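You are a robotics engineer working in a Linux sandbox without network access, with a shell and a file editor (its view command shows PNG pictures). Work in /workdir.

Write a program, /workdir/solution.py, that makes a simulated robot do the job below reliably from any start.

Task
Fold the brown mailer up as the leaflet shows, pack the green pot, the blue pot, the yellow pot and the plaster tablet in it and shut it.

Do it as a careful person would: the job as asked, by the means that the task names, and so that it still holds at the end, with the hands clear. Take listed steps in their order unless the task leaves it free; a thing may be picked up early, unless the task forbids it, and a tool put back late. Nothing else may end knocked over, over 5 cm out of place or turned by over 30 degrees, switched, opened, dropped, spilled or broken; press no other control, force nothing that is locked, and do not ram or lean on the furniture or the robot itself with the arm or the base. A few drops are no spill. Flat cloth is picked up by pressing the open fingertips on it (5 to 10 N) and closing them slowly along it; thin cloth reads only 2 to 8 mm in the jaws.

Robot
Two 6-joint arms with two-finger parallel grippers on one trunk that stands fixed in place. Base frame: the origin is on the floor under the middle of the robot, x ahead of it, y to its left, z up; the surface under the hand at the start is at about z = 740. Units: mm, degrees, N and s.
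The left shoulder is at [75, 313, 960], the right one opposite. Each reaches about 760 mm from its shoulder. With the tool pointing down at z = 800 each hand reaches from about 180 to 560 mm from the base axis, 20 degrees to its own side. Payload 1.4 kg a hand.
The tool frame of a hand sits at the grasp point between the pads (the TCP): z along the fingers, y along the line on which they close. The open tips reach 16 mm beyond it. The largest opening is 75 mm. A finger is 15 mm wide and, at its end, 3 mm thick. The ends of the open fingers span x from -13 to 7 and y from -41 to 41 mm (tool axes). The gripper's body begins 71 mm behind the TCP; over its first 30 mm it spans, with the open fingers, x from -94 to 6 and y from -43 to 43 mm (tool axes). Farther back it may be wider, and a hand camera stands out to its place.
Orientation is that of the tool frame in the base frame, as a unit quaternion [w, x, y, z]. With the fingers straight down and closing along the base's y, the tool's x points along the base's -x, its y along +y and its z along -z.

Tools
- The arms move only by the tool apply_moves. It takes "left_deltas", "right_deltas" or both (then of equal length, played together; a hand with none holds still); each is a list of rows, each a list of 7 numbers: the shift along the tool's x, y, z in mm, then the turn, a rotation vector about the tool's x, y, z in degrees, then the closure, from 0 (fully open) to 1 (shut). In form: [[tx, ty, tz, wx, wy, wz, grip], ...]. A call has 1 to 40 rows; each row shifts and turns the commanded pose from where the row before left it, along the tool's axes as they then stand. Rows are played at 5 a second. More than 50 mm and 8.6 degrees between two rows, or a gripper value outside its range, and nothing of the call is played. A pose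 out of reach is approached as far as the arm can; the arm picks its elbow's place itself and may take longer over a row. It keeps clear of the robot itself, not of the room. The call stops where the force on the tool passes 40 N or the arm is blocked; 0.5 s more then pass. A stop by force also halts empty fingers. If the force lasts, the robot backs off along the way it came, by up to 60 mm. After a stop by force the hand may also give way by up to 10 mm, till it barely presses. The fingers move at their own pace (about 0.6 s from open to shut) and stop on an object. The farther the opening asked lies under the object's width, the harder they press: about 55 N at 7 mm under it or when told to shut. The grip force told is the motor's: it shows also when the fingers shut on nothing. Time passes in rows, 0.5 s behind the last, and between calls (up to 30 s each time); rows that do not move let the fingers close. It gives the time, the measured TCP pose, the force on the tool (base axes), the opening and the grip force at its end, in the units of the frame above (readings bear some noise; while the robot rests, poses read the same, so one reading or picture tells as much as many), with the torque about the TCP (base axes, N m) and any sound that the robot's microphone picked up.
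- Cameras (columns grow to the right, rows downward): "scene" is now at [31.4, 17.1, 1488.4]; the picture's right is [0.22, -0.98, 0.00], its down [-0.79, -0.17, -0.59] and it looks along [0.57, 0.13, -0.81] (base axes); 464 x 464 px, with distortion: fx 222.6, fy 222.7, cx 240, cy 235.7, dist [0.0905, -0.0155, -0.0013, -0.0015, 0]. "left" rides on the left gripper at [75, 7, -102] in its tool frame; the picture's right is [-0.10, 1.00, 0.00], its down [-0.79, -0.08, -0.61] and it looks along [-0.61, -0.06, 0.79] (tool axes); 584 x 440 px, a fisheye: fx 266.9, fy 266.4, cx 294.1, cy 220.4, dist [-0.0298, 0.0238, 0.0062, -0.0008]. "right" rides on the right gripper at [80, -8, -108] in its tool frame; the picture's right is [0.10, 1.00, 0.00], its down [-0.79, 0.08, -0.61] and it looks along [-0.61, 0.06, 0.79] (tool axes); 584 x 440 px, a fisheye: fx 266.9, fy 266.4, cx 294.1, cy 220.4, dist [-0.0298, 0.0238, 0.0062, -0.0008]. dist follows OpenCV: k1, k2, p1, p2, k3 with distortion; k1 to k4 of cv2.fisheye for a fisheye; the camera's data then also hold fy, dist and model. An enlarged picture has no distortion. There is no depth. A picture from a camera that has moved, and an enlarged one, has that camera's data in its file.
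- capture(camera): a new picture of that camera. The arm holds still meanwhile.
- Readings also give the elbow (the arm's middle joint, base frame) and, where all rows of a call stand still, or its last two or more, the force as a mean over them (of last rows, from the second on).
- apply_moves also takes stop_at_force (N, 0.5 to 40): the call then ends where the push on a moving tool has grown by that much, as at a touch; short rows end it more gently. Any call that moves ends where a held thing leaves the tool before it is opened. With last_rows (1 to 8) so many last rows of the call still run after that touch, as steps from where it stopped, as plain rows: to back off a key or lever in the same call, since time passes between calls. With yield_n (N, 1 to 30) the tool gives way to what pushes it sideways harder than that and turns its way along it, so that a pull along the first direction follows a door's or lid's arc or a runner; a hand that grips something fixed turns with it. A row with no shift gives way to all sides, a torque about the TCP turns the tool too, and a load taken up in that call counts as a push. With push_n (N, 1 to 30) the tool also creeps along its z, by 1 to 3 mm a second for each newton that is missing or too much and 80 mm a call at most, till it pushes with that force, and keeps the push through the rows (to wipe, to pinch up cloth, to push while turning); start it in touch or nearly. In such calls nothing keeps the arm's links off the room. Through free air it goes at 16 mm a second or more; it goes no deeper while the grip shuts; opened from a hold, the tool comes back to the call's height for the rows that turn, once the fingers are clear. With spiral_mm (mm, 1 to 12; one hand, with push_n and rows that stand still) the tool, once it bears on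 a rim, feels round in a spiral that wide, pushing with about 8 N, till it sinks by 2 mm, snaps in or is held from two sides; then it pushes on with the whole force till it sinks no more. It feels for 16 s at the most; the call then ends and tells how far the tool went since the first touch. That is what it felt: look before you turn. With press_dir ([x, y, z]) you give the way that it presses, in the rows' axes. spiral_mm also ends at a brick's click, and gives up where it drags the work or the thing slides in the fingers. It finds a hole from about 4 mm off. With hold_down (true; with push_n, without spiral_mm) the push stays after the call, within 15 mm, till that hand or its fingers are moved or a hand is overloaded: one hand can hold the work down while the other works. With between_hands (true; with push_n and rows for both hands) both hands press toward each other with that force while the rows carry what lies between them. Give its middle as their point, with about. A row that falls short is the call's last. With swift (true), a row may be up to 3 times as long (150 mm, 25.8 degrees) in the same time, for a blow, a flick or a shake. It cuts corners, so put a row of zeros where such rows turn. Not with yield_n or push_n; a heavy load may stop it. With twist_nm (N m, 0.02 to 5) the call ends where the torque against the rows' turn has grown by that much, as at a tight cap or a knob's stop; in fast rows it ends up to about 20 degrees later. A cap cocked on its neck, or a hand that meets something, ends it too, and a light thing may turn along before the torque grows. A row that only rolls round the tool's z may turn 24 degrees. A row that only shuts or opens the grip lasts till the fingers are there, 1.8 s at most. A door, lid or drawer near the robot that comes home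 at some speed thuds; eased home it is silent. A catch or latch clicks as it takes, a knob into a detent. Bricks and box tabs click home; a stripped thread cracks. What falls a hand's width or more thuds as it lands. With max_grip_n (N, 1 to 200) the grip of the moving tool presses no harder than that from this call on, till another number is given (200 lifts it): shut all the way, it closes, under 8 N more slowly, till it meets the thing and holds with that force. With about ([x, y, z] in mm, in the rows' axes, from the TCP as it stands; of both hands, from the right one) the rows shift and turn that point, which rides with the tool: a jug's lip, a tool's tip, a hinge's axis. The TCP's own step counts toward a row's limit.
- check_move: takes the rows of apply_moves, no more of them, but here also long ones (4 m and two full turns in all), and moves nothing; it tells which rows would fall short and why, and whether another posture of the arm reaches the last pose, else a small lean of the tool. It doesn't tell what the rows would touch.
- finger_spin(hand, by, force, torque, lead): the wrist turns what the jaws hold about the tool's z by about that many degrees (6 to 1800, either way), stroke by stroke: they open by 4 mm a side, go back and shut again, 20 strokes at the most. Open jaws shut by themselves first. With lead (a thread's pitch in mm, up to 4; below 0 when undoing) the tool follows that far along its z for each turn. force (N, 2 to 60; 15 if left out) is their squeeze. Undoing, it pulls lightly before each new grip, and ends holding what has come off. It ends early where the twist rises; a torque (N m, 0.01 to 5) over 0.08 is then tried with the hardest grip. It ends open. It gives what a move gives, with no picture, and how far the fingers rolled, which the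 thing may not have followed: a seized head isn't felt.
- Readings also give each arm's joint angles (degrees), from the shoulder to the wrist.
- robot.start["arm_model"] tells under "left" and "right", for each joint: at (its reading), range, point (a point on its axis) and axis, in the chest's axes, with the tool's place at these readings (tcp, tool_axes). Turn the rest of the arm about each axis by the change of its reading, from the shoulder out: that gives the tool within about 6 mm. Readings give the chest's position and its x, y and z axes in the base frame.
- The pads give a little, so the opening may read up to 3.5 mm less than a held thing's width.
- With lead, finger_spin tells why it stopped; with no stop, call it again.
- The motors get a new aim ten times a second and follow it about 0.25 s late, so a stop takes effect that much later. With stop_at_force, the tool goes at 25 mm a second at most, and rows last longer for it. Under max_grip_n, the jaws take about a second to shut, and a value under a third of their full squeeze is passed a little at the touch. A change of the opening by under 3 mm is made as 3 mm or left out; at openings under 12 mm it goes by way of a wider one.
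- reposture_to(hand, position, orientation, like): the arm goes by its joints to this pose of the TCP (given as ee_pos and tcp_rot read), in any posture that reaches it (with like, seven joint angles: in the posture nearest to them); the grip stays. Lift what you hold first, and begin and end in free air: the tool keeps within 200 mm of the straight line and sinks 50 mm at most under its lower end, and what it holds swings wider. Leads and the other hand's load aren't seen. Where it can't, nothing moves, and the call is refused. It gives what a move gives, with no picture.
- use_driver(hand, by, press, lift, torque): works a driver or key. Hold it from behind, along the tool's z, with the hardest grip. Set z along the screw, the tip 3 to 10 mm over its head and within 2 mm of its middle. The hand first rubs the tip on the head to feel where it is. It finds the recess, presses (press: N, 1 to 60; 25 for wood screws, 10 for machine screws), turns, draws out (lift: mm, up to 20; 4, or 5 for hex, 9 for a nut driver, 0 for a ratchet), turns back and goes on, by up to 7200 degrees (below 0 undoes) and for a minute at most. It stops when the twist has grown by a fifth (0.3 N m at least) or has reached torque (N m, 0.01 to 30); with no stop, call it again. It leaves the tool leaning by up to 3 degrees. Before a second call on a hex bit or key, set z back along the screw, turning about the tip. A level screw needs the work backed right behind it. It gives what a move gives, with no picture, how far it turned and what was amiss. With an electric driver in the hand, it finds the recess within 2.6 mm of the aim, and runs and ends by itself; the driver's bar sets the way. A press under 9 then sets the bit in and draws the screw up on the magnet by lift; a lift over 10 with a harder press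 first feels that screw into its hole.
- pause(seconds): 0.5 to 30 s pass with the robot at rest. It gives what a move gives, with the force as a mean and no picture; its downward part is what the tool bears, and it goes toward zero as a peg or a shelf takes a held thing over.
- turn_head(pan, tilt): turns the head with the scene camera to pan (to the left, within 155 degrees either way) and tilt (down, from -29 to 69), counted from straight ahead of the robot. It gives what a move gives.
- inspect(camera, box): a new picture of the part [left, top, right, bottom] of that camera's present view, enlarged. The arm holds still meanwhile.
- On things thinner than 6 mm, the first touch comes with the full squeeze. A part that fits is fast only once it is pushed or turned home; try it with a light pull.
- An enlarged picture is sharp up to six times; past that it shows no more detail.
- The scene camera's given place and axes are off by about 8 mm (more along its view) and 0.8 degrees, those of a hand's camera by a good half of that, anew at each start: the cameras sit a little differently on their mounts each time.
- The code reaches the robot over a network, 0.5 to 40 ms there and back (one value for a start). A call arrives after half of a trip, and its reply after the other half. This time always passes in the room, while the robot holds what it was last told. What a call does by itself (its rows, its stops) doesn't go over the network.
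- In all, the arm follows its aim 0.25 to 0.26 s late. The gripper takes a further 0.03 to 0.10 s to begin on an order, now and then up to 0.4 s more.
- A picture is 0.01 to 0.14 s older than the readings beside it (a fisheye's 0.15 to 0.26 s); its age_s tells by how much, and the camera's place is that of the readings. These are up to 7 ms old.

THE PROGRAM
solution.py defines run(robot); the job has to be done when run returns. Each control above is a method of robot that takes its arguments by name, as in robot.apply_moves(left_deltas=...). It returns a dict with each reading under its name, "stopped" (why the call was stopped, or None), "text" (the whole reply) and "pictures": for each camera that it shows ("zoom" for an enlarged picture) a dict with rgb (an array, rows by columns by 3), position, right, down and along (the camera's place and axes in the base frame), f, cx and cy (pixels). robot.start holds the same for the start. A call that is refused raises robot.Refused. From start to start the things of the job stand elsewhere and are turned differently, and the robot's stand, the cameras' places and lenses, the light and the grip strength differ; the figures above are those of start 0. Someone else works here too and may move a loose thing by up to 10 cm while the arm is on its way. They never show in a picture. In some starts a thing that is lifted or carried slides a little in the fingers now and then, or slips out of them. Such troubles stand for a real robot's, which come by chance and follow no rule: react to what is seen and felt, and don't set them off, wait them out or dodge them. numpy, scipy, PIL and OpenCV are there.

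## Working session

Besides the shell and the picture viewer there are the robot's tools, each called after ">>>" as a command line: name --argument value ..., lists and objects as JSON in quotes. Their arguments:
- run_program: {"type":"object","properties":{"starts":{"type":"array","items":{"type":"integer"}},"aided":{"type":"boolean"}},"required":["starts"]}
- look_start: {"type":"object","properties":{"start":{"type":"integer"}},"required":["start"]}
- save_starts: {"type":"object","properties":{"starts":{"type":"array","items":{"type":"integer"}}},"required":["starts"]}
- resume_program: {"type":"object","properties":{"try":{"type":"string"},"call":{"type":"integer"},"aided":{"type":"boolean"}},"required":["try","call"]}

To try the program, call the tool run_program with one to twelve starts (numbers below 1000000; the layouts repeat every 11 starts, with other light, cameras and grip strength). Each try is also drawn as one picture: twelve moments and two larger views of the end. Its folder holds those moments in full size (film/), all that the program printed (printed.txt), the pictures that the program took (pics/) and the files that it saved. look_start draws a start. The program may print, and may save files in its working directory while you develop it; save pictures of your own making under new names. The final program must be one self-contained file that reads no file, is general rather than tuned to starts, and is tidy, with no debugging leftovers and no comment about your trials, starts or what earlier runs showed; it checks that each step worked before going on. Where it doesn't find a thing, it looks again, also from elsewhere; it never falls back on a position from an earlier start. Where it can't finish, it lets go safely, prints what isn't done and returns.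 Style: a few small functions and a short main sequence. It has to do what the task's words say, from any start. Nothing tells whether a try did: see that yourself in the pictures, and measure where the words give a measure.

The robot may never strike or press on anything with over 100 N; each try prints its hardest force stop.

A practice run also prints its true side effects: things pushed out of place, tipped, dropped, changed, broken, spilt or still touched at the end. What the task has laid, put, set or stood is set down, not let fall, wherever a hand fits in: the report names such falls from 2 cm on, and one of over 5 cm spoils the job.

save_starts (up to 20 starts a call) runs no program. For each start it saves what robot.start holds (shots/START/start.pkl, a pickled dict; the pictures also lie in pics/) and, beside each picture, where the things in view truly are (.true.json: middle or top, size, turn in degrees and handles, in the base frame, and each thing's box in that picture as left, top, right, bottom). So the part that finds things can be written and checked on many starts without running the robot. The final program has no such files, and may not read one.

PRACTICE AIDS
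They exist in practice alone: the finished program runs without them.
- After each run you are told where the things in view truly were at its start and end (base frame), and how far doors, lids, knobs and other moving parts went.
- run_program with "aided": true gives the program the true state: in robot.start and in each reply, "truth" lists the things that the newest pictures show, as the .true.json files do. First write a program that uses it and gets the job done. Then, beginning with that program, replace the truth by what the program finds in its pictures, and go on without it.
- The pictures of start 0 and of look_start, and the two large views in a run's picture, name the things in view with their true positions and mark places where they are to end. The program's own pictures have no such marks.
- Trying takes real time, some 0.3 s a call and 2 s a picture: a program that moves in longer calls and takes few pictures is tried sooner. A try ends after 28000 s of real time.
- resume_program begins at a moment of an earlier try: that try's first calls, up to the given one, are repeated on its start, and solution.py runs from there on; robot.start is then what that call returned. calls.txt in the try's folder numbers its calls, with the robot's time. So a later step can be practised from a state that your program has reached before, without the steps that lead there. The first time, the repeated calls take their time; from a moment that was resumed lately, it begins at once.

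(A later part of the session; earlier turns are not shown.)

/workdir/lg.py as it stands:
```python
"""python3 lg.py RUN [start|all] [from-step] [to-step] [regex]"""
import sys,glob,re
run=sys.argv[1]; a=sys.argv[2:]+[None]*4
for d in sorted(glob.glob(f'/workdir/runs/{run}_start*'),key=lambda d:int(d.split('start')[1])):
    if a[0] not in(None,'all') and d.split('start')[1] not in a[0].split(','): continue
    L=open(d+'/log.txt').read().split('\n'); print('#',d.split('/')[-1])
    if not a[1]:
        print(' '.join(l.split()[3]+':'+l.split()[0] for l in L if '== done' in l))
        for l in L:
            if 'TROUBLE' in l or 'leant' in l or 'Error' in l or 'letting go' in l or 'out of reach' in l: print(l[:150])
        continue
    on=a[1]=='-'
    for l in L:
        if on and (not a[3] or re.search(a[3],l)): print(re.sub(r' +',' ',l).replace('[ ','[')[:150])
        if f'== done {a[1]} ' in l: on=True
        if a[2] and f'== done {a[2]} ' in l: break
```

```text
truly, at the start (base frame, mm): brown mailer middle [546.0, 142.0, 741.0], turned 94.0 degrees; green pot middle [653.0, 344.0, 754.0], turned 71.0 degrees; brown mailer inside top [542.0, 142.0, 743.0], turned 94.0 degrees; blue pot middle [538.0, 375.0, 754.0], turned 69.0 degrees; yellow pot middle [485.0, -148.0, 754.0], turned -66.0 degrees; plaster tablet middle [590.0, -258.0, 750.0], turned 106.0 degrees; brown mailer right lid wing middle [391.0, 241.0, 741.0], turned to 0.0 degrees (shut 90.0, open 0.0); brown mailer tuck flap middle [330.0, 126.0, 741.0], turned to -0.0 degrees (shut 90.0, open 0.0); brown mailer lid middle [399.0, 131.0, 741.0], turned to -0.0 degrees (shut 90.0, open 0.0); brown mailer right back ear middle [465.0, 257.0, 741.0], turned to 0.0 degrees (shut 90.0, open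 0.0); brown mailer back wall middle [472.0, 136.0, 741.0], turned to -0.0 degrees (shut 90.0, open 0.0); brown mailer right outer wall middle [537.0, 270.0, 741.0], turned to -0.0 degrees (shut 90.0, open 0.0); brown mailer right wall top middle [535.0, 299.0, 741.0], turned to 0.0 degrees (shut 90.0, open 0.0); brown mailer right inner wall middle [533.0, 327.0, 741.0], turned to 0.0 degrees (shut 90.0, open 0.0); brown mailer left lid wing middle [406.0, 21.0, 741.0], turned to 0.0 degrees (shut 90.0, open 0.0); tall blue weir middle [550.0, -400.0, 784.0], turned -90.0 degrees
truly, at the end (base frame, mm): brown mailer middle [385.0, 34.0, 741.0], turned -95.0 degrees; green pot middle [377.0, -28.0, 757.0], turned -24.0 degrees; brown mailer inside top [389.0, 33.0, 743.0], turned -95.0 degrees; blue pot middle [390.0, 6.0, 757.0], turned -50.0 degrees; yellow pot middle [390.0, 52.0, 757.0], turned -6.0 degrees; plaster tablet middle [394.0, 98.0, 753.0], turned 173.0 degrees; tall blue weir middle [550.0, -400.0, 784.0], turned -90.0 degrees; middle yellow weir middle [550.0, -440.0, 779.0], turned -90.0 degrees; low green weir middle [550.0, -360.0, 774.0], turned -90.0 degrees; trap lid middle [438.0, -595.0, 753.0], turned -90.0 degrees; brown mailer left wall top middle [394.0, 133.0, 793.0], turned to 80.7 degrees (shut 90.0, open 0.0); brown mailer left front ear middle [366.0, 136.0, 766.0], turned to 89.4 degrees (shut 90.0, open 0.0); brown mailer left outer wall middle [395.0, 137.0, 767.0], turned to 89.5 degrees (shut 90.0, open 0.0); brown mailer left inner wall middle [394.0, 130.0, 769.0], turned to 98.4 degrees (shut 90.0, open 0.0); brown mailer left lid wing middle [394.0, 122.0, 772.0], turned to 99.8 degrees (shut 90.0, open 0.0); brown mailer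 right wall top middle [376.0, -66.0, 793.0], turned to 84.4 degrees (shut 90.0, open 0.0)
truly, parts that move: brown mailer right lid wing turns from 90 (shut) to 0 (open) degrees: 0 at the start, -0.8 to 166.8 on the way, 95.6 at the end; brown mailer tuck flap turns from 90 (shut) to 0 (open) degrees: -0 at the start, -0.6 to 125.9 on the way, 88.1 at the end; brown mailer lid turns from 90 (shut) to 0 (open) degrees: -0 at the start, -0.9 to 91.3 on the way, 91.3 at the end; brown mailer right back ear turns from 90 (shut) to 0 (open) degrees: 0 at the start, 0 to 172 on the way, 89.4 at the end; brown mailer back wall turns from 90 (shut) to 0 (open) degrees: -0 at the start, -0 to 140.6 on the way, 91.4 at the end; brown mailer right outer wall turns from 90 (shut) to 0 (open) degrees: -0 at the start, -0.1 to 92.4 on the way, 89.5 at the end; brown mailer right wall top turns from 90 (shut) to 0 (open) degrees: 0 at the start, -0.1 to 98.1 on the way, 84.4 at the end; brown mailer right inner wall turns from 90 (shut) to 0 (open) degrees: 0 at the start, 0 to 103.2 on the way, 94.7 at the end
all done
last shut fails

start 15: the program ran to its end; ended at 670 s after 377 calls; force stops 0; side effects: none; picture: runs/078_start15/film.png
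truly, at the start (base frame, mm): brown mailer middle [490.0, 81.0, 741.0], turned -116.0 degrees; green pot middle [663.0, 235.0, 754.0], turned -34.0 degrees; brown mailer inside top [494.0, 79.0, 743.0], turned -116.0 degrees; blue pot middle [499.0, 378.0, 754.0], turned 138.0 degrees; yellow pot middle [496.0, -135.0, 754.0], turned -46.0 degrees; plaster tablet middle [512.0, -250.0, 750.0], turned 88.0 degrees; brown mailer front wall middle [424.0, 114.0, 741.0], turned to 0.0 degrees (shut 90.0, open 0.0); brown mailer left front ear middle [479.0, 222.0, 741.0], turned to -0.0 degrees (shut 90.0, open 0.0); trap lid middle [488.0, -545.0, 753.0], turned -90.0 degrees; brown mailer left outer wall middle [548.0, 197.0, 741.0], turned to -0.0 degrees (shut 90.0, open 0.0); brown mailer right front ear middle [371.0, 6.0, 741.0], turned to -0.0 degrees (shut 90.0, open 0.0); brown mailer left wall top middle [560.0, 223.0, 741.0], turned to 0.0 degrees (shut 90.0, open 0.0); brown mailer left inner wall middle [573.0, 248.0, 741.0], turned to 0.0 degrees (shut 90.0, open 0.0); middle yellow weir middle [600.0, -390.0, 779.0], turned -90.0 degrees; tall blue weir middle [600.0, -350.0, 784.0], turned -90.0 degrees; brown mailer right outer wall middle [433.0, -34.0, 741.0], turned to -0.0 degrees (shut 90.0, open 0.0)
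truly, at the end (base frame, mm): brown mailer middle [433.0, 43.0, 741.0], turned -89.0 degrees; green pot middle [434.0, -16.0, 757.0], turned -104.0 degrees; brown mailer inside top [437.0, 43.0, 743.0], turned -89.0 degrees; blue pot middle [434.0, 22.0, 757.0], turned 40.0 degrees; yellow pot middle [437.0, 61.0, 757.0], turned 24.0 degrees; plaster tablet middle [436.0, 105.0, 753.0], turned 178.0 degrees; trap lid middle [488.0, -545.0, 753.0], turned -90.0 degrees; brown mailer left wall top middle [432.0, 143.0, 793.0], turned to 81.7 degrees (shut 90.0, open 0.0); brown mailer left front ear middle [404.0, 143.0, 766.0], turned to 89.4 degrees (shut 90.0, open 0.0); middle yellow weir middle [600.0, -390.0, 779.0], turned -90.0 degrees; tall blue weir middle [600.0, -350.0, 784.0], turned -90.0 degrees; brown mailer left outer wall middle [432.0, 147.0, 767.0], turned to 89.5 degrees (shut 90.0, open 0.0); brown mailer left inner wall middle [432.0, 140.0, 769.0], turned to 97.4 degrees (shut 90.0, open 0.0); brown mailer left lid wing middle [433.0, 132.0, 772.0], turned to 100.3 degrees (shut 90.0, open 0.0); low green weir middle [600.0, -310.0, 774.0], turned -90.0 degrees; brown mailer right wall top middle [434.0, -57.0, 793.0], turned to 82.3 degrees (shut 90.0, open 0.0)
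truly, parts that move: brown mailer front wall turns from 90 (shut) to 0 (open) degrees: 0 at the start, 0 to 93 on the way, 89 at the end; brown mailer left front ear turns from 90 (shut) to 0 (open) degrees: -0 at the start, -0 to 172 on the way, 89.4 at the end; brown mailer left outer wall turns from 90 (shut) to 0 (open) degrees: -0 at the start, -1.8 to 90.8 on the way, 89.5 at the end; brown mailer right front ear turns from 90 (shut) to 0 (open) degrees: -0 at the start, -0.7 to 172 on the way, 89.4 at the end; brown mailer left wall top turns from 90 (shut) to 0 (open) degrees: 0 at the start, 0 to 98.4 on the way, 81.7 at the end; brown mailer left inner wall turns from 90 (shut) to 0 (open) degrees: 0 at the start, 0 to 107.5 on the way, 97.4 at the end; brown mailer right outer wall turns from 90 (shut) to 0 (open) degrees: -0 at the start, -0 to 90.8 on the way, 89.5 at the end; brown mailer right inner wall turns from 90 (shut) to 0 (open) degrees: 0 at the start, 0 to 108.4 on the way, 96.8 at the end
all done
last shut fails

start 16: the program ran to its end; ended at 684 s after 390 calls; force stops 0; side effects: none; picture: runs/078_start16/film.png
truly, at the start (base frame, mm): brown mailer middle [441.0, -25.0, 741.0], turned -90.0 degrees; green pot middle [515.0, 218.0, 754.0], turned 84.0 degrees; brown mailer inside top [445.0, -25.0, 743.0], turned -90.0 degrees; blue pot middle [615.0, 246.0, 754.0], turned -45.0 degrees; yellow pot middle [630.0, -264.0, 754.0], turned -81.0 degrees; plaster tablet middle [435.0, -302.0, 750.0], turned -66.0 degrees; trap lid middle [438.0, -645.0, 753.0], turned -90.0 degrees; middle yellow weir middle [550.0, -490.0, 779.0], turned -90.0 degrees; tall blue weir middle [550.0, -450.0, 784.0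], turned -90.0 degrees; low green weir middle [550.0, -410.0, 774.0], turned -90.0 degrees; trap tank middle [620.0, -659.0, 792.0], turned -90.0 degrees; brown mailer right inner wall middle [440.0, -211.0, 741.0], turned to 0.0 degrees (shut 90.0, open 0.0); brown mailer right wall top middle [440.0, -183.0, 741.0], turned to 0.0 degrees (shut 90.0, open 0.0); brown mailer right front ear middle [367.0, -146.0, 741.0], turned to -0.0 degrees (shut 90.0, open 0.0); brown mailer left inner wall middle [441.0, 160.0, 741.0], turned to 0.0 degrees (shut 90.0, open 0.0); brown mailer right outer wall middle [441.0, -154.0, 741.0], turned to -0.0 degrees (shut 90.0, open 0.0)
truly, at the end (base frame, mm): brown mailer middle [381.0, -13.0, 741.0], turned -89.0 degrees; brown mailer inside top [385.0, -13.0, 743.0], turned -89.0 degrees; blue pot middle [390.0, -40.0, 757.0], turned -125.0 degrees; yellow pot middle [382.0, 3.0, 757.0], turned 5.0 degrees; plaster tablet middle [384.0, 48.0, 753.0], turned -1.0 degrees; tall blue weir middle [550.0, -450.0, 784.0], turned -90.0 degrees; low green weir middle [550.0, -410.0, 774.0], turned -90.0 degrees; middle yellow weir middle [550.0, -490.0, 779.0], turned -90.0 degrees; brown mailer right wall top middle [382.0, -113.0, 793.0], turned to 86.1 degrees (shut 90.0, open 0.0); brown mailer right front ear middle [354.0, -113.0, 766.0], turned to 89.4 degrees (shut 90.0, open 0.0); brown mailer right outer wall middle [382.0, -116.0, 767.0], turned to 89.4 degrees (shut 90.0, open 0.0); brown mailer right inner wall middle [382.0, -109.0, 768.0], turned to 93.1 degrees (shut 90.0, open 0.0); brown mailer right lid wing middle [383.0, -103.0, 772.0], turned to 95.8 degrees (shut 90.0, open 0.0); trap lid middle [438.0, -645.0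, 753.0], turned -90.0 degrees; brown mailer left wall top middle [380.0, 87.0, 793.0], turned to 81.1 degrees (shut 90.0, open 0.0); brown mailer left outer wall middle [380.0, 91.0, 767.0], turned to 89.5 degrees (shut 90.0, open 0.0)
truly, parts that move: brown mailer right inner wall turns from 90 (shut) to 0 (open) degrees: 0 at the start, 0 to 104.7 on the way, 93.1 at the end; brown mailer right wall top turns from 90 (shut) to 0 (open) degrees: 0 at the start, 0 to 98.2 on the way, 86.1 at the end; brown mailer right front ear turns from 90 (shut) to 0 (open) degrees: -0 at the start, -0.7 to 172 on the way, 89.4 at the end; brown mailer left inner wall turns from 90 (shut) to 0 (open) degrees: 0 at the start, 0 to 99.5 on the way, 98.1 at the end; brown mailer right outer wall turns from 90 (shut) to 0 (open) degrees: -0 at the start, -0 to 90.8 on the way, 89.4 at the end; brown mailer left wall top turns from 90 (shut) to 0 (open) degrees: 0 at the start, 0 to 98.5 on the way, 81.1 at the end; brown mailer left front ear turns from 90 (shut) to 0 (open) degrees: -0 at the start, -0 to 172 on the way, 89.4 at the end; brown mailer left outer wall turns from 90 (shut) to 0 (open) degrees: -0 at the start, -1.8 to 90.8 on the way, 89.5 at the end
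all done
last shut fails

start 17: the program ran to its end; ended at 694 s after 387 calls; force stops 0; side effects: none; picture: runs/078_start17/film.png
truly, at the start (base frame, mm): brown mailer middle [400.0, -27.0, 741.0], turned -118.0 degrees; green pot middle [348.0, 265.0, 754.0], turned 46.0 degrees; brown mailer inside top [404.0, -28.0, 743.0], turned -118.0 degrees; blue pot middle [561.0, 302.0, 754.0], turned 134.0 degrees; yellow pot middle [297.0, -377.0, 754.0], turned 50.0 degrees; plaster tablet middle [426.0, -240.0, 750.0], turned -130.0 degrees; brown mailer left front ear middle [392.0, 115.0, 741.0], turned to -0.0 degrees (shut 90.0, open 0.0); brown mailer front wall middle [334.0, 8.0, 741.0], turned to 0.0 degrees (shut 90.0, open 0.0); brown mailer right wall top middle [326.0, -166.0, 741.0], turned to 0.0 degrees (shut 90.0, open 0.0); brown mailer right outer wall middle [340.0, -140.0, 741.0], turned to -0.0 degrees (shut 90.0, open 0.0); brown mailer right inner wall middle [313.0, -191.0, 741.0], turned to 0.0 degrees (shut 90.0, open 0.0); brown mailer right front ear middle [279.0, -99.0, 741.0], turned to -0.0 degrees (shut 90.0, open 0.0); brown mailer left outer wall middle [461.0, 87.0, 741.0], turned to -0.0 degrees (shut 90.0, open 0.0); brown mailer left wall top middle [474.0, 113.0, 741.0], turned to 0.0 degrees (shut 90.0, open 0.0); brown mailer right back ear middle [408.0, -168.0, 741.0], turned to 0.0 degrees (shut 90.0, open 0.0); brown mailer left inner wall middle [487.0, 138.0, 741.0], turned to 0.0 degrees (shut 90.0, open 0.0)
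truly, at the end (base frame, mm): brown mailer middle [401.0, 5.0, 741.0], turned -96.0 degrees; green pot middle [397.0, -57.0, 757.0], turned -135.0 degrees; brown mailer inside top [405.0, 4.0, 743.0], turned -96.0 degrees; blue pot middle [403.0, -21.0, 757.0], turned 39.0 degrees; yellow pot middle [405.0, 24.0, 757.0], turned -163.0 degrees; plaster tablet middle [408.0, 64.0, 753.0], turned -8.0 degrees; tall blue weir middle [450.0, -450.0, 784.0], turned -90.0 degrees; low green weir middle [450.0, -410.0, 774.0], turned -90.0 degrees; middle yellow weir middle [450.0, -490.0, 779.0], turned -90.0 degrees; trap lid middle [338.0, -645.0, 753.0], turned -90.0 degrees; brown mailer left wall top middle [411.0, 105.0, 793.0], turned to 79.7 degrees (shut 90.0, open 0.0); brown mailer left front ear middle [383.0, 107.0, 766.0], turned to 89.4 degrees (shut 90.0, open 0.0); brown mailer right wall top middle [390.0, -95.0, 793.0], turned to 83.3 degrees (shut 90.0, open 0.0); brown mailer left outer wall middle [411.0, 108.0, 767.0], turned to 89.5 degrees (shut 90.0, open 0.0); brown mailer left inner wall middle [410.0, 101.0, 769.0], turned to 99.3 degrees (shut 90.0, open 0.0); brown mailer right front ear middle [362.0, -92.0, 766.0], turned to 89.4 degrees (shut 90.0, open 0.0)
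truly, parts that move: brown mailer left front ear turns from 90 (shut) to 0 (open) degrees: -0 at the start, -0 to 172 on the way, 89.4 at the end; brown mailer front wall turns from 90 (shut) to 0 (open) degrees: 0 at the start, 0 to 92.7 on the way, 89 at the end; brown mailer right wall top turns from 90 (shut) to 0 (open) degrees: 0 at the start, 0 to 98.4 on the way, 83.3 at the end; brown mailer right outer wall turns from 90 (shut) to 0 (open) degrees: -0 at the start, -0 to 90.8 on the way, 89.5 at the end; brown mailer right inner wall turns from 90 (shut) to 0 (open) degrees: 0 at the start, 0 to 98 on the way, 95.9 at the end; brown mailer right front ear turns from 90 (shut) to 0 (open) degrees: -0 at the start, -0.7 to 172 on the way, 89.4 at the end; brown mailer left outer wall turns from 90 (shut) to 0 (open) degrees: -0 at the start, -1.9 to 90.8 on the way, 89.5 at the end; brown mailer left wall top turns from 90 (shut) to 0 (open) degrees: 0 at the start, 0 to 98.6 on the way, 79.7 at the end
all done
last shut fails

start 18: the program ran to its end; ended at 730 s after 418 calls; force stops 0; side effects: none; picture: runs/078_start18/film.png
truly, at the start (base frame, mm): brown mailer middle [482.0, 59.0, 741.0], turned 135.0 degrees; green pot middle [510.0, 243.0, 754.0], turned 5.0 degrees; brown mailer inside top [479.0, 56.0, 743.0], turned 135.0 degrees; blue pot middle [626.0, 227.0, 754.0], turned -115.0 degrees; yellow pot middle [387.0, -287.0, 754.0], turned 50.0 degrees; plaster tablet middle [547.0, -275.0, 750.0], turned -179.0 degrees; brown mailer tuck flap middle [329.0, -95.0, 741.0], turned to -0.0 degrees (shut 90.0, open 0.0); brown mailer lid middle [378.0, -46.0, 741.0], turned to -0.0 degrees (shut 90.0,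 open 0.0); brown mailer right lid wing middle [299.0, 31.0, 741.0], turned to 0.0 degrees (shut 90.0, open 0.0); brown mailer left lid wing middle [456.0, -123.0, 741.0], turned to 0.0 degrees (shut 90.0, open 0.0); brown mailer back wall middle [429.0, 6.0, 741.0], turned to -0.0 degrees (shut 90.0, open 0.0); brown mailer right back ear middle [344.0, 92.0, 741.0], turned to 0.0 degrees (shut 90.0, open 0.0); brown mailer left back ear middle [516.0, -78.0, 741.0], turned to 0.0 degrees (shut 90.0, open 0.0); brown mailer right outer wall middle [390.0, 150.0, 741.0], turned to -0.0 degrees (shut 90.0, open 0.0); brown mailer left outer wall middle [574.0, -31.0, 741.0], turned to -0.0 degrees (shut 90.0, open 0.0); brown mailer right wall top middle [369.0, 170.0, 741.0], turned to 0.0 degrees (shut 90.0, open 0.0)
truly, at the end (base frame, mm): brown mailer middle [416.0, -43.0, 741.0], turned -89.0 degrees; green pot middle [421.0, -102.0, 757.0], turned -73.0 degrees; brown mailer inside top [420.0, -43.0, 743.0], turned -89.0 degrees; blue pot middle [420.0, -62.0, 757.0], turned 173.0 degrees; yellow pot middle [418.0, -19.0, 757.0], turned 138.0 degrees; plaster tablet middle [417.0, 23.0, 753.0], turned -3.0 degrees; low green weir middle [550.0, -460.0, 774.0], turned -90.0 degrees; tall blue weir middle [550.0, -500.0, 784.0], turned -90.0 degrees; brown mailer right wall top middle [418.0, -143.0, 793.0], turned to 86.5 degrees (shut 90.0, open 0.0); brown mailer right front ear middle [390.0, -143.0, 766.0], turned to 89.4 degrees (shut 90.0, open 0.0); middle yellow weir middle [550.0, -540.0, 779.0], turned -90.0 degrees; brown mailer right outer wall middle [418.0, -146.0, 767.0], turned to 89.4 degrees (shut 90.0, open 0.0); brown mailer right inner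 wall middle [418.0, -139.0, 768.0], turned to 92.7 degrees (shut 90.0, open 0.0); brown mailer right lid wing middle [418.0, -132.0, 772.0], turned to 97.6 degrees (shut 90.0, open 0.0); trap lid middle [438.0, -695.0, 753.0], turned -90.0 degrees; brown mailer left wall top middle [415.0, 57.0, 793.0], turned to 81.2 degrees (shut 90.0, open 0.0)
truly, parts that move: brown mailer tuck flap turns from 90 (shut) to 0 (open) degrees: -0 at the start, -1 to 119.4 on the way, 88.2 at the end; brown mailer lid turns from 90 (shut) to 0 (open) degrees: -0 at the start, -1.4 to 91.3 on the way, 91.3 at the end; brown mailer right lid wing turns from 90 (shut) to 0 (open) degrees: 0 at the start, -0.1 to 169 on the way, 97.6 at the end; brown mailer left lid wing turns from 90 (shut) to 0 (open) degrees: 0 at the start, -0.1 to 166.2 on the way, 97.4 at the end; brown mailer back wall turns from 90 (shut) to 0 (open) degrees: -0 at the start, -0 to 140.6 on the way, 91.5 at the end; brown mailer right back ear turns from 90 (shut) to 0 (open) degrees: 0 at the start, 0 to 169.6 on the way, 89.4 at the end; brown mailer left back ear turns from 90 (shut) to 0 (open) degrees: 0 at the start, -6.3 to 172 on the way, 89.4 at the end; brown mailer right outer wall turns from 90 (shut) to 0 (open) degrees: -0 at the start, -0 to 92.8 on the way, 89.4 at the end
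all done
last shut fails

start 19: the program ran to its end; ended at 663 s after 364 calls; force stops 0; side effects: none; picture: runs/078_start19/film.png
truly, at the start (base frame, mm): brown mailer middle [362.0, 94.0, 741.0], turned -127.0 degrees; green pot middle [274.0, 293.0, 754.0], turned 148.0 degrees; brown mailer inside top [365.0, 92.0, 743.0], turned -127.0 degrees; blue pot middle [394.0, 297.0, 754.0], turned 88.0 degrees; yellow pot middle [589.0, -264.0, 754.0], turned 10.0 degrees; plaster tablet middle [337.0, -213.0, 750.0], turned 156.0 degrees; brown mailer right wall top middle [267.0, -33.0, 741.0], turned to 0.0 degrees (shut 90.0, open 0.0); brown mailer right inner wall middle [251.0, -55.0, 741.0], turned to 0.0 degrees (shut 90.0, open 0.0); brown mailer right outer wall middle [285.0, -9.0, 741.0], turned to -0.0 degrees (shut 90.0, open 0.0); brown mailer right back ear middle [348.0, -47.0, 741.0], turned to 0.0 degrees (shut 90.0, open 0.0); brown mailer right front ear middle [231.0, 41.0, 741.0], turned to -0.0 degrees (shut 90.0, open 0.0); brown mailer right lid wing middle [415.0, -83.0, 741.0], turned to 0.0 degrees (shut 90.0, open 0.0); brown mailer front wall middle [302.0, 138.0, 741.0], turned to 0.0 degrees (shut 90.0, open 0.0); brown mailer back wall middle [422.0, 50.0, 741.0], turned to -0.0 degrees (shut 90.0, open 0.0); brown mailer left front ear middle [375.0, 235.0, 741.0], turned to -0.0 degrees (shut 90.0, open 0.0); brown mailer left outer wall middle [439.0, 198.0, 741.0], turned to -0.0 degrees (shut 90.0, open 0.0)
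truly, at the end (base frame, mm): brown mailer middle [408.0, 28.0, 741.0], turned -92.0 degrees; green pot middle [411.0, -36.0, 757.0], turned -22.0 degrees; brown mailer inside top [412.0, 27.0, 743.0], turned -92.0 degrees; blue pot middle [413.0, 4.0, 757.0], turned -3.0 degrees; yellow pot middle [410.0, 49.0, 757.0], turned 93.0 degrees; plaster tablet middle [412.0, 91.0, 753.0], turned 174.0 degrees; tall blue weir middle [450.0, -400.0, 784.0], turned -90.0 degrees; middle yellow weir middle [450.0, -440.0, 779.0], turned -90.0 degrees; low green weir middle [450.0, -360.0, 774.0], turned -90.0 degrees; trap lid middle [338.0, -595.0, 753.0], turned -90.0 degrees; brown mailer left wall top middle [411.0, 128.0, 793.0], turned to 82.3 degrees (shut 90.0, open 0.0); brown mailer left front ear middle [383.0, 128.0, 766.0], turned to 89.4 degrees (shut 90.0, open 0.0); brown mailer left outer wall middle [411.0, 131.0, 767.0], turned to 89.5 degrees (shut 90.0, open 0.0); brown mailer left inner wall middle [411.0, 124.0, 769.0], turned to 96.8 degrees (shut 90.0, open 0.0); brown mailer left lid wing middle [412.0, 116.0, 772.0], turned to 100.7 degrees (shut 90.0, open 0.0); trap tank middle [520.0, -609.0, 792.0], turned -90.0 degrees
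truly, parts that move: brown mailer right wall top turns from 90 (shut) to 0 (open) degrees: 0 at the start, 0 to 98.4 on the way, 84.2 at the end; brown mailer right inner wall turns from 90 (shut) to 0 (open) degrees: 0 at the start, 0 to 111.1 on the way, 94.9 at the end; brown mailer right outer wall turns from 90 (shut) to 0 (open) degrees: -0 at the start, -0 to 92 on the way, 89.5 at the end; brown mailer right back ear turns from 90 (shut) to 0 (open) degrees: 0 at the start, 0 to 170.7 on the way, 89.4 at the end; brown mailer right front ear turns from 90 (shut) to 0 (open) degrees: -0 at the start, -0 to 172 on the way, 89.4 at the end; brown mailer right lid wing turns from 90 (shut) to 0 (open) degrees: 0 at the start, 0 to 167 on the way, 96.2 at the end; brown mailer front wall turns from 90 (shut) to 0 (open) degrees: 0 at the start, 0 to 92.5 on the way, 89.1 at the end; brown mailer back wall turns from 90 (shut) to 0 (open) degrees: -0 at the start, -0 to 140.1 on the way, 91.4 at the end
all done
last shut fails

start 20: the program ran to its end; ended at 684 s after 373 calls; force stops 0; side effects: none; picture: runs/078_start20/film.png
truly, at the start (base frame, mm): brown mailer middle [374.0, 130.0, 741.0], turned -73.0 degrees; green pot middle [276.0, 379.0, 754.0], turned 16.0 degrees; brown mailer inside top [378.0, 131.0, 743.0], turned -73.0 degrees; blue pot middle [415.0, 406.0, 754.0], turned 127.0 degrees; yellow pot middle [312.0, -233.0, 754.0], turned 88.0 degrees; plaster tablet middle [337.0, -110.0, 750.0], turned -118.0 degrees; brown mailer left inner wall middle [321.0, 308.0, 741.0], turned to 0.0 degrees (shut 90.0, open 0.0); brown mailer left wall top middle [329.0, 281.0, 741.0], turned to 0.0 degrees (shut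 90.0, open 0.0); brown mailer left outer wall middle [337.0, 254.0, 741.0], turned to -0.0 degrees (shut 90.0, open 0.0); brown mailer right front ear middle [339.0, -7.0, 741.0], turned to -0.0 degrees (shut 90.0, open 0.0); brown mailer left back ear middle [409.0, 267.0, 741.0], turned to 0.0 degrees (shut 90.0, open 0.0); brown mailer left front ear middle [269.0, 225.0, 741.0], turned to -0.0 degrees (shut 90.0, open 0.0); brown mailer front wall middle [303.0, 109.0, 741.0], turned to 0.0 degrees (shut 90.0, open 0.0); brown mailer right outer wall middle [411.0, 7.0, 741.0], turned to -0.0 degrees (shut 90.0, open 0.0); brown mailer right wall top middle [419.0, -21.0, 741.0], turned to 0.0 degrees (shut 90.0, open 0.0); brown mailer right inner wall middle [427.0, -48.0, 741.0], turned to 0.0 degrees (shut 90.0, open 0.0)
truly, at the end (base frame, mm): brown mailer middle [404.0, 18.0, 741.0], turned -95.0 degrees; green pot middle [404.0, -45.0, 757.0], turned -145.0 degrees; brown mailer inside top [408.0, 17.0, 743.0], turned -95.0 degrees; blue pot middle [407.0, -2.0, 757.0], turned 21.0 degrees; yellow pot middle [408.0, 36.0, 757.0], turned 113.0 degrees; plaster tablet middle [411.0, 76.0, 753.0], turned -6.0 degrees; middle yellow weir middle [450.0, -390.0, 779.0], turned -90.0 degrees; tall blue weir middle [450.0, -350.0, 784.0], turned -90.0 degrees; trap lid middle [338.0, -545.0, 753.0], turned -90.0 degrees; low green weir middle [450.0, -312.0, 774.0], turned -90.0 degrees; brown mailer left wall top middle [412.0, 118.0, 793.0], turned to 82.1 degrees (shut 90.0, open 0.0); brown mailer left front ear middle [384.0, 120.0, 766.0], turned to 89.4 degrees (shut 90.0, open 0.0); trap tank middle [520.0, -558.0, 792.0], turned -90.0 degrees; brown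 mailer left outer wall middle [413.0, 121.0, 767.0], turned to 89.5 degrees (shut 90.0, open 0.0); brown mailer left inner wall middle [412.0, 114.0, 769.0], turned to 97.0 degrees (shut 90.0, open 0.0); brown mailer left lid wing middle [412.0, 106.0, 772.0], turned to 100.9 degrees (shut 90.0, open 0.0)
truly, parts that move: brown mailer left inner wall turns from 90 (shut) to 0 (open) degrees: 0 at the start, 0 to 99.2 on the way, 97 at the end; brown mailer left wall top turns from 90 (shut) to 0 (open) degrees: 0 at the start, 0 to 98.5 on the way, 82.1 at the end; brown mailer left outer wall turns from 90 (shut) to 0 (open) degrees: -0 at the start, -1.7 to 90.8 on the way, 89.5 at the end; brown mailer right front ear turns from 90 (shut) to 0 (open) degrees: -0 at the start, -0.7 to 172 on the way, 89.4 at the end; brown mailer left back ear turns from 90 (shut) to 0 (open) degrees: 0 at the start, -5.6 to 171.9 on the way, 89.4 at the end; brown mailer left front ear turns from 90 (shut) to 0 (open) degrees: -0 at the start, -0 to 172 on the way, 89.4 at the end; brown mailer front wall turns from 90 (shut) to 0 (open) degrees: 0 at the start, 0 to 93 on the way, 89 at the end; brown mailer right outer wall turns from 90 (shut) to 0 (open) degrees: -0 at the start, -0 to 90.8 on the way, 89.5 at the end
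all done
last shut fails

start 21: the program ran to its end; ended at 262 s after 163 calls; force stops 3, the hardest at 40 N; side effects: none; picture: runs/078_start21/film.png
truly, at the start (base frame, mm): brown mailer middle [557.0, -10.0, 741.0], turned 61.0 degrees; green pot middle [452.0, 253.0, 754.0], turned 21.0 degrees; brown mailer inside top [553.0, -8.0, 743.0], turned 61.0 degrees; blue pot middle [337.0, 216.0, 754.0], turned 168.0 degrees; yellow pot middle [463.0, -281.0, 754.0], turned 83.0 degrees; plaster tablet middle [375.0, -225.0, 750.0], turned -108.0 degrees; brown mailer tuck flap middle [367.0, 95.0, 741.0], turned to -0.0 degrees (shut 90.0, open 0.0); brown mailer left inner wall middle [466.0, -173.0, 741.0], turned to 0.0 degrees (shut 90.0, open 0.0); brown mailer lid middle [428.0, 61.0, 741.0], turned to -0.0 degrees (shut 90.0, open 0.0); brown mailer left wall top middle [480.0, -148.0, 741.0], turned to 0.0 degrees (shut 90.0, open 0.0); brown mailer left back ear middle [434.0, -80.0, 741.0], turned to 0.0 degrees (shut 90.0, open 0.0); brown mailer left lid wing middle [374.0, -35.0, 741.0], turned to 0.0 degrees (shut 90.0, open 0.0); brown mailer left outer wall middle [494.0, -123.0, 741.0], turned to -0.0 degrees (shut 90.0, open 0.0); brown mailer right lid wing middle [481.0, 158.0, 741.0], turned to 0.0 degrees (shut 90.0, open 0.0); brown mailer back wall middle [492.0, 26.0, 741.0], turned to -0.0 degrees (shut 90.0, open 0.0); brown mailer left front ear middle [562.0, -152.0, 741.0], turned to -0.0 degrees (shut 90.0, open 0.0)
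truly, at the end (base frame, mm): brown mailer middle [616.0, 48.0, 742.0], turned 23.0 degrees; green pot middle [451.0, 257.0, 754.0], turned 24.0 degrees; brown mailer inside top [615.0, 52.0, 743.0], turned 23.0 degrees; blue pot middle [337.0, 216.0, 754.0], turned 168.0 degrees; yellow pot middle [526.0, -373.0, 754.0], turned 71.0 degrees; plaster tablet middle [375.0, -225.0, 750.0], turned -108.0 degrees; low green weir middle [500.0, -460.0, 774.0], turned -90.0 degrees; tall blue weir middle [500.0, -500.0, 784.0], turned -90.0 degrees; middle yellow weir middle [500.0, -540.0, 779.0], turned -90.0 degrees; brown mailer tuck flap middle [531.0, 247.0, 742.0], turned to 0.1 degrees (shut 90.0, open 0.0); brown mailer left lid wing middle [457.0, 141.0, 742.0], turned to 0.1 degrees (shut 90.0, open 0.0); trap lid middle [388.0, -695.0, 753.0], turned -90.0 degrees; brown mailer lid middle [558.0, 183.0, 742.0], turned to 0.0 degrees (shut 90.0, open 0.0); brown mailer left back ear middle [476.0, 67.0, 742.0], turned to 0.1 degrees (shut 90.0, open 0.0); plate middle [680.0, 590.0, 831.0], turned 90.0 degrees; trap tank middle [570.0, -709.0, 792.0], turned -90.0 degrees
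truly, parts that move: brown mailer tuck flap turns from 90 (shut) to 0 (open) degrees: -0 at the start, -0 to 0.1 on the way, 0.1 at the end; brown mailer left inner wall turns from 90 (shut) to 0 (open) degrees: 0 at the start, 0 to 0 on the way, -0 at the end; brown mailer lid turns from 90 (shut) to 0 (open) degrees: -0 at the start, -0 to 0.1 on the way, 0 at the end; brown mailer left wall top turns from 90 (shut) to 0 (open) degrees: 0 at the start, 0 to 0.3 on the way, 0.3 at the end; brown mailer left back ear turns from 90 (shut) to 0 (open) degrees: 0 at the start, 0 to 0.1 on the way, 0.1 at the end; brown mailer left lid wing turns from 90 (shut) to 0 (open) degrees: 0 at the start, 0 to 0.1 on the way, 0.1 at the end; brown mailer left outer wall turns from 90 (shut) to 0 (open) degrees: -0 at the start, -0 to 0.1 on the way, -0 at the end; brown mailer right lid wing turns from 90 (shut) to 0 (open) degrees: 0 at the start, -0.1 to 0.1 on the way, 0 at the end
last walls fails walls walls walls
```

```bash
cd /workdir; cp -r src src_078; python3 lg.py 078 13 wing shut | sed -E 's/(Lfe|Lbe|Rfe|Rbe|Lout|Ltop|Lin|Rout|Rtop|Rin)[0-9]+(\/[0-9-]+|\?)? ?//g' | tail -42 | cut -c1-130; python3 lg.py 078 21 clear | cut -c1-120 | grep -v 'slide 2\(58\|65\)' | head -90
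```

```text
329@597 . hold_lid 77 r [45 50 164] off [2 -1 0] w2.2 F 7 
330@597 look hold_lid - q0.95 [387 29 -90] err [1.6 -1.3 -0.3] F88? B92 
331@604 . pinch_wing 88 l [195 72 140] off [1 5 2] w45.1 F 3 
333@604 look pinch_wing l q0.71 [384 29 -90] err [-1.3 -0.8 -0.4] F89? B91 Ri
334@606 . pinch_wing 90 l [121 67 98] off [1 -1 -5] w45.1 F 5 
335@610 . pinch_wing 91 l [76 26 98] off [1 7 -1] w45.1 F 4 Lwing142
336@611 . pinch_wing 93 l [74 27 98] off [2 8 -2] w36.3 F 6 
337@613 . pinch_wing 94 l [73 39 98] off [2 5 -3] w7.7 F 2 Lwing167
338@617 . crease_flap 125 r [45 37 152] off [1 0 1] w2.2 F 9 lid5 flap72
340@624 . crease_flap 127 r [85 -8 211] off [3 3 1] w22.0 F 6 lid3 flap39
341@628 . fold_flap 132 r [60 45 220] off [2 3 0] w41.1 F 8 
343@628 look fold_flap r q0.87 [389 31 -89] err [2.3 2.4 -0.6] F89? B90 flap36 Lwing164 R
344@631 . fold_flap 136 r [35 28 176] off [2 4 -2] w40.9 F 9 
345@632 . fold_flap 137 r [35 15 169] off [2 6 1] w43.8 F 3 lid7 flap45 Lwing169
346@633 . fold_flap 137 r [34 5 160] off [2 8 3] w43.8 F 11 flap62
347@634 . fold_flap 137 r [33 0 149] off [3 11 5] w43.8 F 11 flap84
348@635 . fold_flap 137 r [32 -3 138] off [4 14 12] w40.7 F 10 flap94
349@636 . fold_flap 137 r [32 -5 127] off [5 3 -4] w41.6 F 7 flap121
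351@639 . fold_flap 137 r [30 3 139] off [6 -2 -14] w39.4 F 10 lid4 flap124 Lwing167
351@639 . fold_flap 137 r [30 3 139] off [6 -2 -14] w39.4 F 10 
353@639 look fold_flap r q0.89 [388 34 -92] err [3. 1.8 0.4] F87? B93? flap122 Lwing164 R
355@644 . leave_wing 99 l [215 10 150] off [0 -1 1] w44.9 F 4 B91 Lwing139
355@644 . leave_wing 99 l [215 10 150] off [0 -1 1] w44.9 F 4 
356@644 look shut - q1.00 [386 31 -92] err [1.8 -0.6 0.4] F88? B92 flap126 Lwing106/139 
357@645 . lower_lid 150 r [29 13 144] off [9 -7 -18] w38.5 F 5 
358@646 . lower_lid 150 r [27 11 142] off [10 -11 -16] w38.5 F 10 
359@647 . lower_lid 150 r [25 1 131] off [12 -10 -13] w38.3 F 6 lid14
360@648 . lower_lid 150 r [24 -12 115] off [12 -4 -12] w38.1 F 8 lid26 flap126
362@648 look lower_lid r q0.79 [388 34 -95] err [2.4 3.2 -0.1] F88 B88/92 lid47/26 flap134/126 Lwing110? 
363@650 . lower_lid 150 r [23 -26 96] off [10 2 -8] w37.4 F 5 lid37
364@651 . lower_lid 150 r [24 -35 81] off [8 7 -2] w37.4 F 8 lid44
365@652 . lower_lid 150 r [27 -42 65] off [5 12 6] w37.4 F 9 lid50
366@653 . lower_lid 150 r [29 -47 49] off [1 16 14] w37.4 F 10 lid55
368@653 look lower_lid r q0.56 [387 40 -96] err [-2.1 2.6 -0.5] F89 B93 lid67/55 flap94/127 Lwing108? Rb
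369@656 . lower_lid 152 r [35 -18 69] off [-9 39 33] w51.3 F 11 lid27 flap99
370@658 . lower_lid 153 r [35 -20 51] off [-9 38 28] w71.3 F 16 lid43 flap89
373@668 . lower_lid 155 r [35 -19 155] off [1 -1 -1] w70.0 F 5 lid27 flap76 Lwing100
373@668 . lower_lid 155 r [35 -19 155] off [1 -1 -1] w70.0 F 5 
374@672 . shut 190 l [346 -133 204] off [-4 -2 -2] w74.8 F 4 
375@678 . shut 190 r [450 -46 198] off [0 -1 -1] w74.8 F 4 
377@678 look shut - q0.90* [352 51 -100] err [1.9 3.8 -0.1] F88? B93? lid89? flap85/76 Lwing95/100 
378@681 == done shut 15:01:33
# 078_start21
67@117 look raise_walls - q0.97 [554 -9 61] err [-0.3 0.1 0. ] 
68@117 look lay_square - q0.97 [554 -9 61] err [-0.3 0.1 0. ] 
71@126 . slide 259 l [-161 65 -3] off [0 -1 6] w0.0 F 4 
71@126 . slide 259 r [-161 -65 -3] off [3 0 6] w0.0 F 5 
72@128 . slide 261 l [-146 50 0] off [-12 13 3] w0.0 F 7 
72@128 . slide 261 r [-147 -51 0] off [-8 -10 4] w0.0 F 10 
73@128 . slide 261 l [-160 39 0] off [-1 24 2] w0.0 F 12 
73@128 . slide 261 r [-133 -62 1] off [-9 -3 4] w0.0 F 9 
74@130 . slide 261 l [-188 17 4] off [0 -4 8] w0.0 F 8 
74@130 . slide 261 r [-105 -84 2] off [-2 -4 6] w0.0 F 2 
75@131 . slide 261 l [-215 -5 8] off [0 -1 2] w0.0 F 4 
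75@131 . slide 261 r [-78 -106 5] off [-3 -2 4] w0.0 F 3 
76@132 . slide 261 l [-230 -32 7] off [-1 -1 3] w0.0 F 7 
76@132 . slide 261 r [-72 -104 6] off [-3 -2 2] w0.0 F 7 
77@133 . slide 261 l [-227 -63 7] off [-3 0 4] w0.0 F 2 
77@133 . slide 261 r [-83 -76 5] off [5 -10 4] w0.0 F 4 
78@134 . slide 261 l [-219 -93 8] off [-8 3 9] w0.0 F 2 
78@134 . slide 261 r [-87 -46 6] off [2 -9 3] w0.0 F 6 
79@136 . slide 261 l [-208 -123 14] off [-13 -1 24] w0.0 F 21 
79@136 . slide 261 r [-84 -18 6] off [-1 -10 3] w0.0 F 3 
80@137 . slide 261 l [-192 -151 34] off [-14 -4 27] w0.0 F 5 
80@137 . slide 261 r [-74 8 5] off [1 -7 4] w0.0 F 5 
83@139 look lay_square - q0.97* [585 -1 44] err [0.2 0.4 0.5] 
86@146 . slide 259 l [-106 204 -3] off [2 -2 3] w0.0 F 5 
86@146 . slide 259 r [-161 -65 -3] off [2 1 6] w0.0 F 5 
87@147 . slide 261 l [-89 191 -3] off [-11 8 3] w0.0 F 7 
87@147 . slide 261 r [-147 -50 0] off [-10 -9 4] w0.0 F 3 
88@148 . slide 261 l [-97 189 -3] off [-4 11 3] w0.0 F 5 
88@148 . slide 261 r [-139 -53 1] off [-14 -5 3] w0.0 F 3 
89@149 . slide 261 l [-112 185 -3] off [8 16 4] w0.0 F 10 
89@149 . slide 261 r [-124 -57 1] off [-8 -2 3] w0.0 F 4 
90@150 . slide 261 l [-127 180 -1] off [21 21 3] w0.0 F 7 
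90@150 . slide 261 r [-109 -61 1] off [-12 -3 4] w0.0 F 4 
91@152 . slide 261 l [-156 162 6] off [42 37 -5] w0.0 F 6 
91@152 . slide 261 r [-105 -53 2] off [-11 -11 3] w0.0 F 5 
93@153 look lay_square - q0.97 [602 15 47] err [0.6 0.3 0.3] 
96@159 . slide 259 l [-106 204 -3] off [-1 0 4] w0.0 F 6 
96@159 . slide 259 r [-161 -65 -3] off [1 -1 7] w0.0 F 5 
97@160 . slide 261 l [-89 191 -2] off [-12 8 4] w0.0 F 5 
97@160 . slide 261 r [-146 -50 1] off [-1 -4 4] w0.0 F 11 
98@161 . slide 261 l [-93 189 -2] off [-8 11 3] w0.0 F 5 
98@161 . slide 261 r [-142 -53 2] off [-4 -2 2] w0.0 F 2 
99@162 . slide 261 l [-101 184 -2] off [-1 15 3] w0.0 F 8 
99@162 . slide 261 r [-134 -58 1] off [-4 0 3] w0.0 F 8 
100@162 . slide 261 l [-109 179 -2] off [6 21 3] w0.0 F 7 
100@162 . slide 261 r [-126 -63 1] off [-4 1 4] w0.0 F 9 
101@164 . slide 261 l [-131 162 1] off [5 18 1] w0.0 F 1 
101@164 . slide 261 r [-124 -58 3] off [-5 -3 4] w0.0 F 9 
102@165 . slide 261 l [-166 130 1] off [1 5 4] w0.0 F 13 
102@165 . slide 261 r [-125 -42 4] off [3 -3 7] w0.0 F 2 
103@166 . slide 261 l [-196 94 2] off [-3 -2 7] w0.0 F 3 
103@166 . slide 261 r [-120 -24 8] off [1 -2 1] w0.0 F 3 
104@168 . slide 261 l [-216 61 6] off [-2 1 1] w0.0 F 16 
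104@168 . slide 261 r [-116 1 5] off [3 -4 3] w0.0 F 2 
105@169 . slide 261 l [-226 32 4] off [-3 9 4] w0.0 F 1 
105@169 . slide 261 r [-112 31 5] off [2 -15 4] w0.0 F 1 
105@169 TROUBLE walls stopped in row 3 (left hand): the force on the tool passed its limit at 40 N (the readings
106@169 PRINT ('raising the front and back walls: stopped in row 3 (left hand): the force on the tool passed its limit a
108@172 . withdraw 173 l [-191 95 94] off [1 1 -4] w24.0 F 3 
109@176 . withdraw 174 l [-66 491 199] off [2 0 0] w75.0 F 3 
111@180 . withdraw 173 r [-132 23 126] off [-1 1 -3] w24.0 F 3 
112@184 . withdraw 174 r [-515 -58 201] off [-1 2 2] w75.0 F 6 
113@184 look attempt - q0.98 [621 23 38] err [0.1 1. -0.2] 
114@184 look raise_walls - q0.97 [621 23 38] err [0.1 0.9 -0.2] 
115@184 look lay_square - q0.97 [621 23 38] err [0.2 1.1 -0.1] 
118@194 . slide 259 l [-106 204 -3] off [1 -1 5] w0.0 F 5 
118@194 . slide 259 r [-161 -65 -3] off [1 4 7] w0.0 F 5 
119@195 . slide 261 l [-89 191 -1] off [-10 7 4] w0.0 F 2 
119@195 . slide 261 r [-146 -51 1] off [0 -1 5] w0.0 F 9 
120@196 . slide 261 l [-90 188 0] off [-7 6 3] w0.0 F 3 
120@196 . slide 261 r [-146 -53 3] off [0 -2 3] w0.0 F 3 
121@196 . slide 261 l [-90 185 0] off [-6 9 3] w0.0 F 3 
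121@196 . slide 261 r [-145 -56 2] off [0 0 4] w0.0 F 8 
122@197 . slide 261 l [-91 182 0] off [-5 11 3] w0.0 F 4 
122@197 . slide 261 r [-145 -59 3] off [-1 2 2] w0.0 F 1 
123@198 . slide 261 l [-131 152 0] off [32 42 2] w0.0 F 15 
123@198 . slide 261 r [-150 -36 2] off [1 -7 5] w0.0 F 4 
125@200 look lay_square - q0.97 [612 21 36] err [0. 0.2 0.3] 
128@206 . slide 259 l [-106 204 -3] off [1 -1 5] w0.0 F 4 
128@206 . slide 259 r [-161 -65 -3] off [-1 1 6] w0.0 F 5 
129@207 . slide 261 l [-89 191 -1] off [-9 5 4] w0.0 F 7 
129@207 . slide 261 r [-146 -51 0] off [-1 -3 5] w0.0 F 3 
130@208 . slide 261 l [-94 186 -1] off [-4 10 3] w0.0 F 7 
130@208 . slide 261 r [-142 -56 2] off [-5 -1 2] w0.0 F 2 
131@208 . slide 261 l [-99 181 0] off [-2 7 4] w0.0 F 4 
131@208 . slide 261 r [-137 -61 1] off [-5 1 4] w0.0 F 4 
132@209 . slide 261 l [-103 176 0] off [0 9 4] w0.0 F 7 
132@209 . slide 261 r [-132 -66 3] off [-5 2 3] w0.0 F 7 
133@210 . slide 261 l [-142 147 2] off [2 4 5] w0.0 F 11 
```

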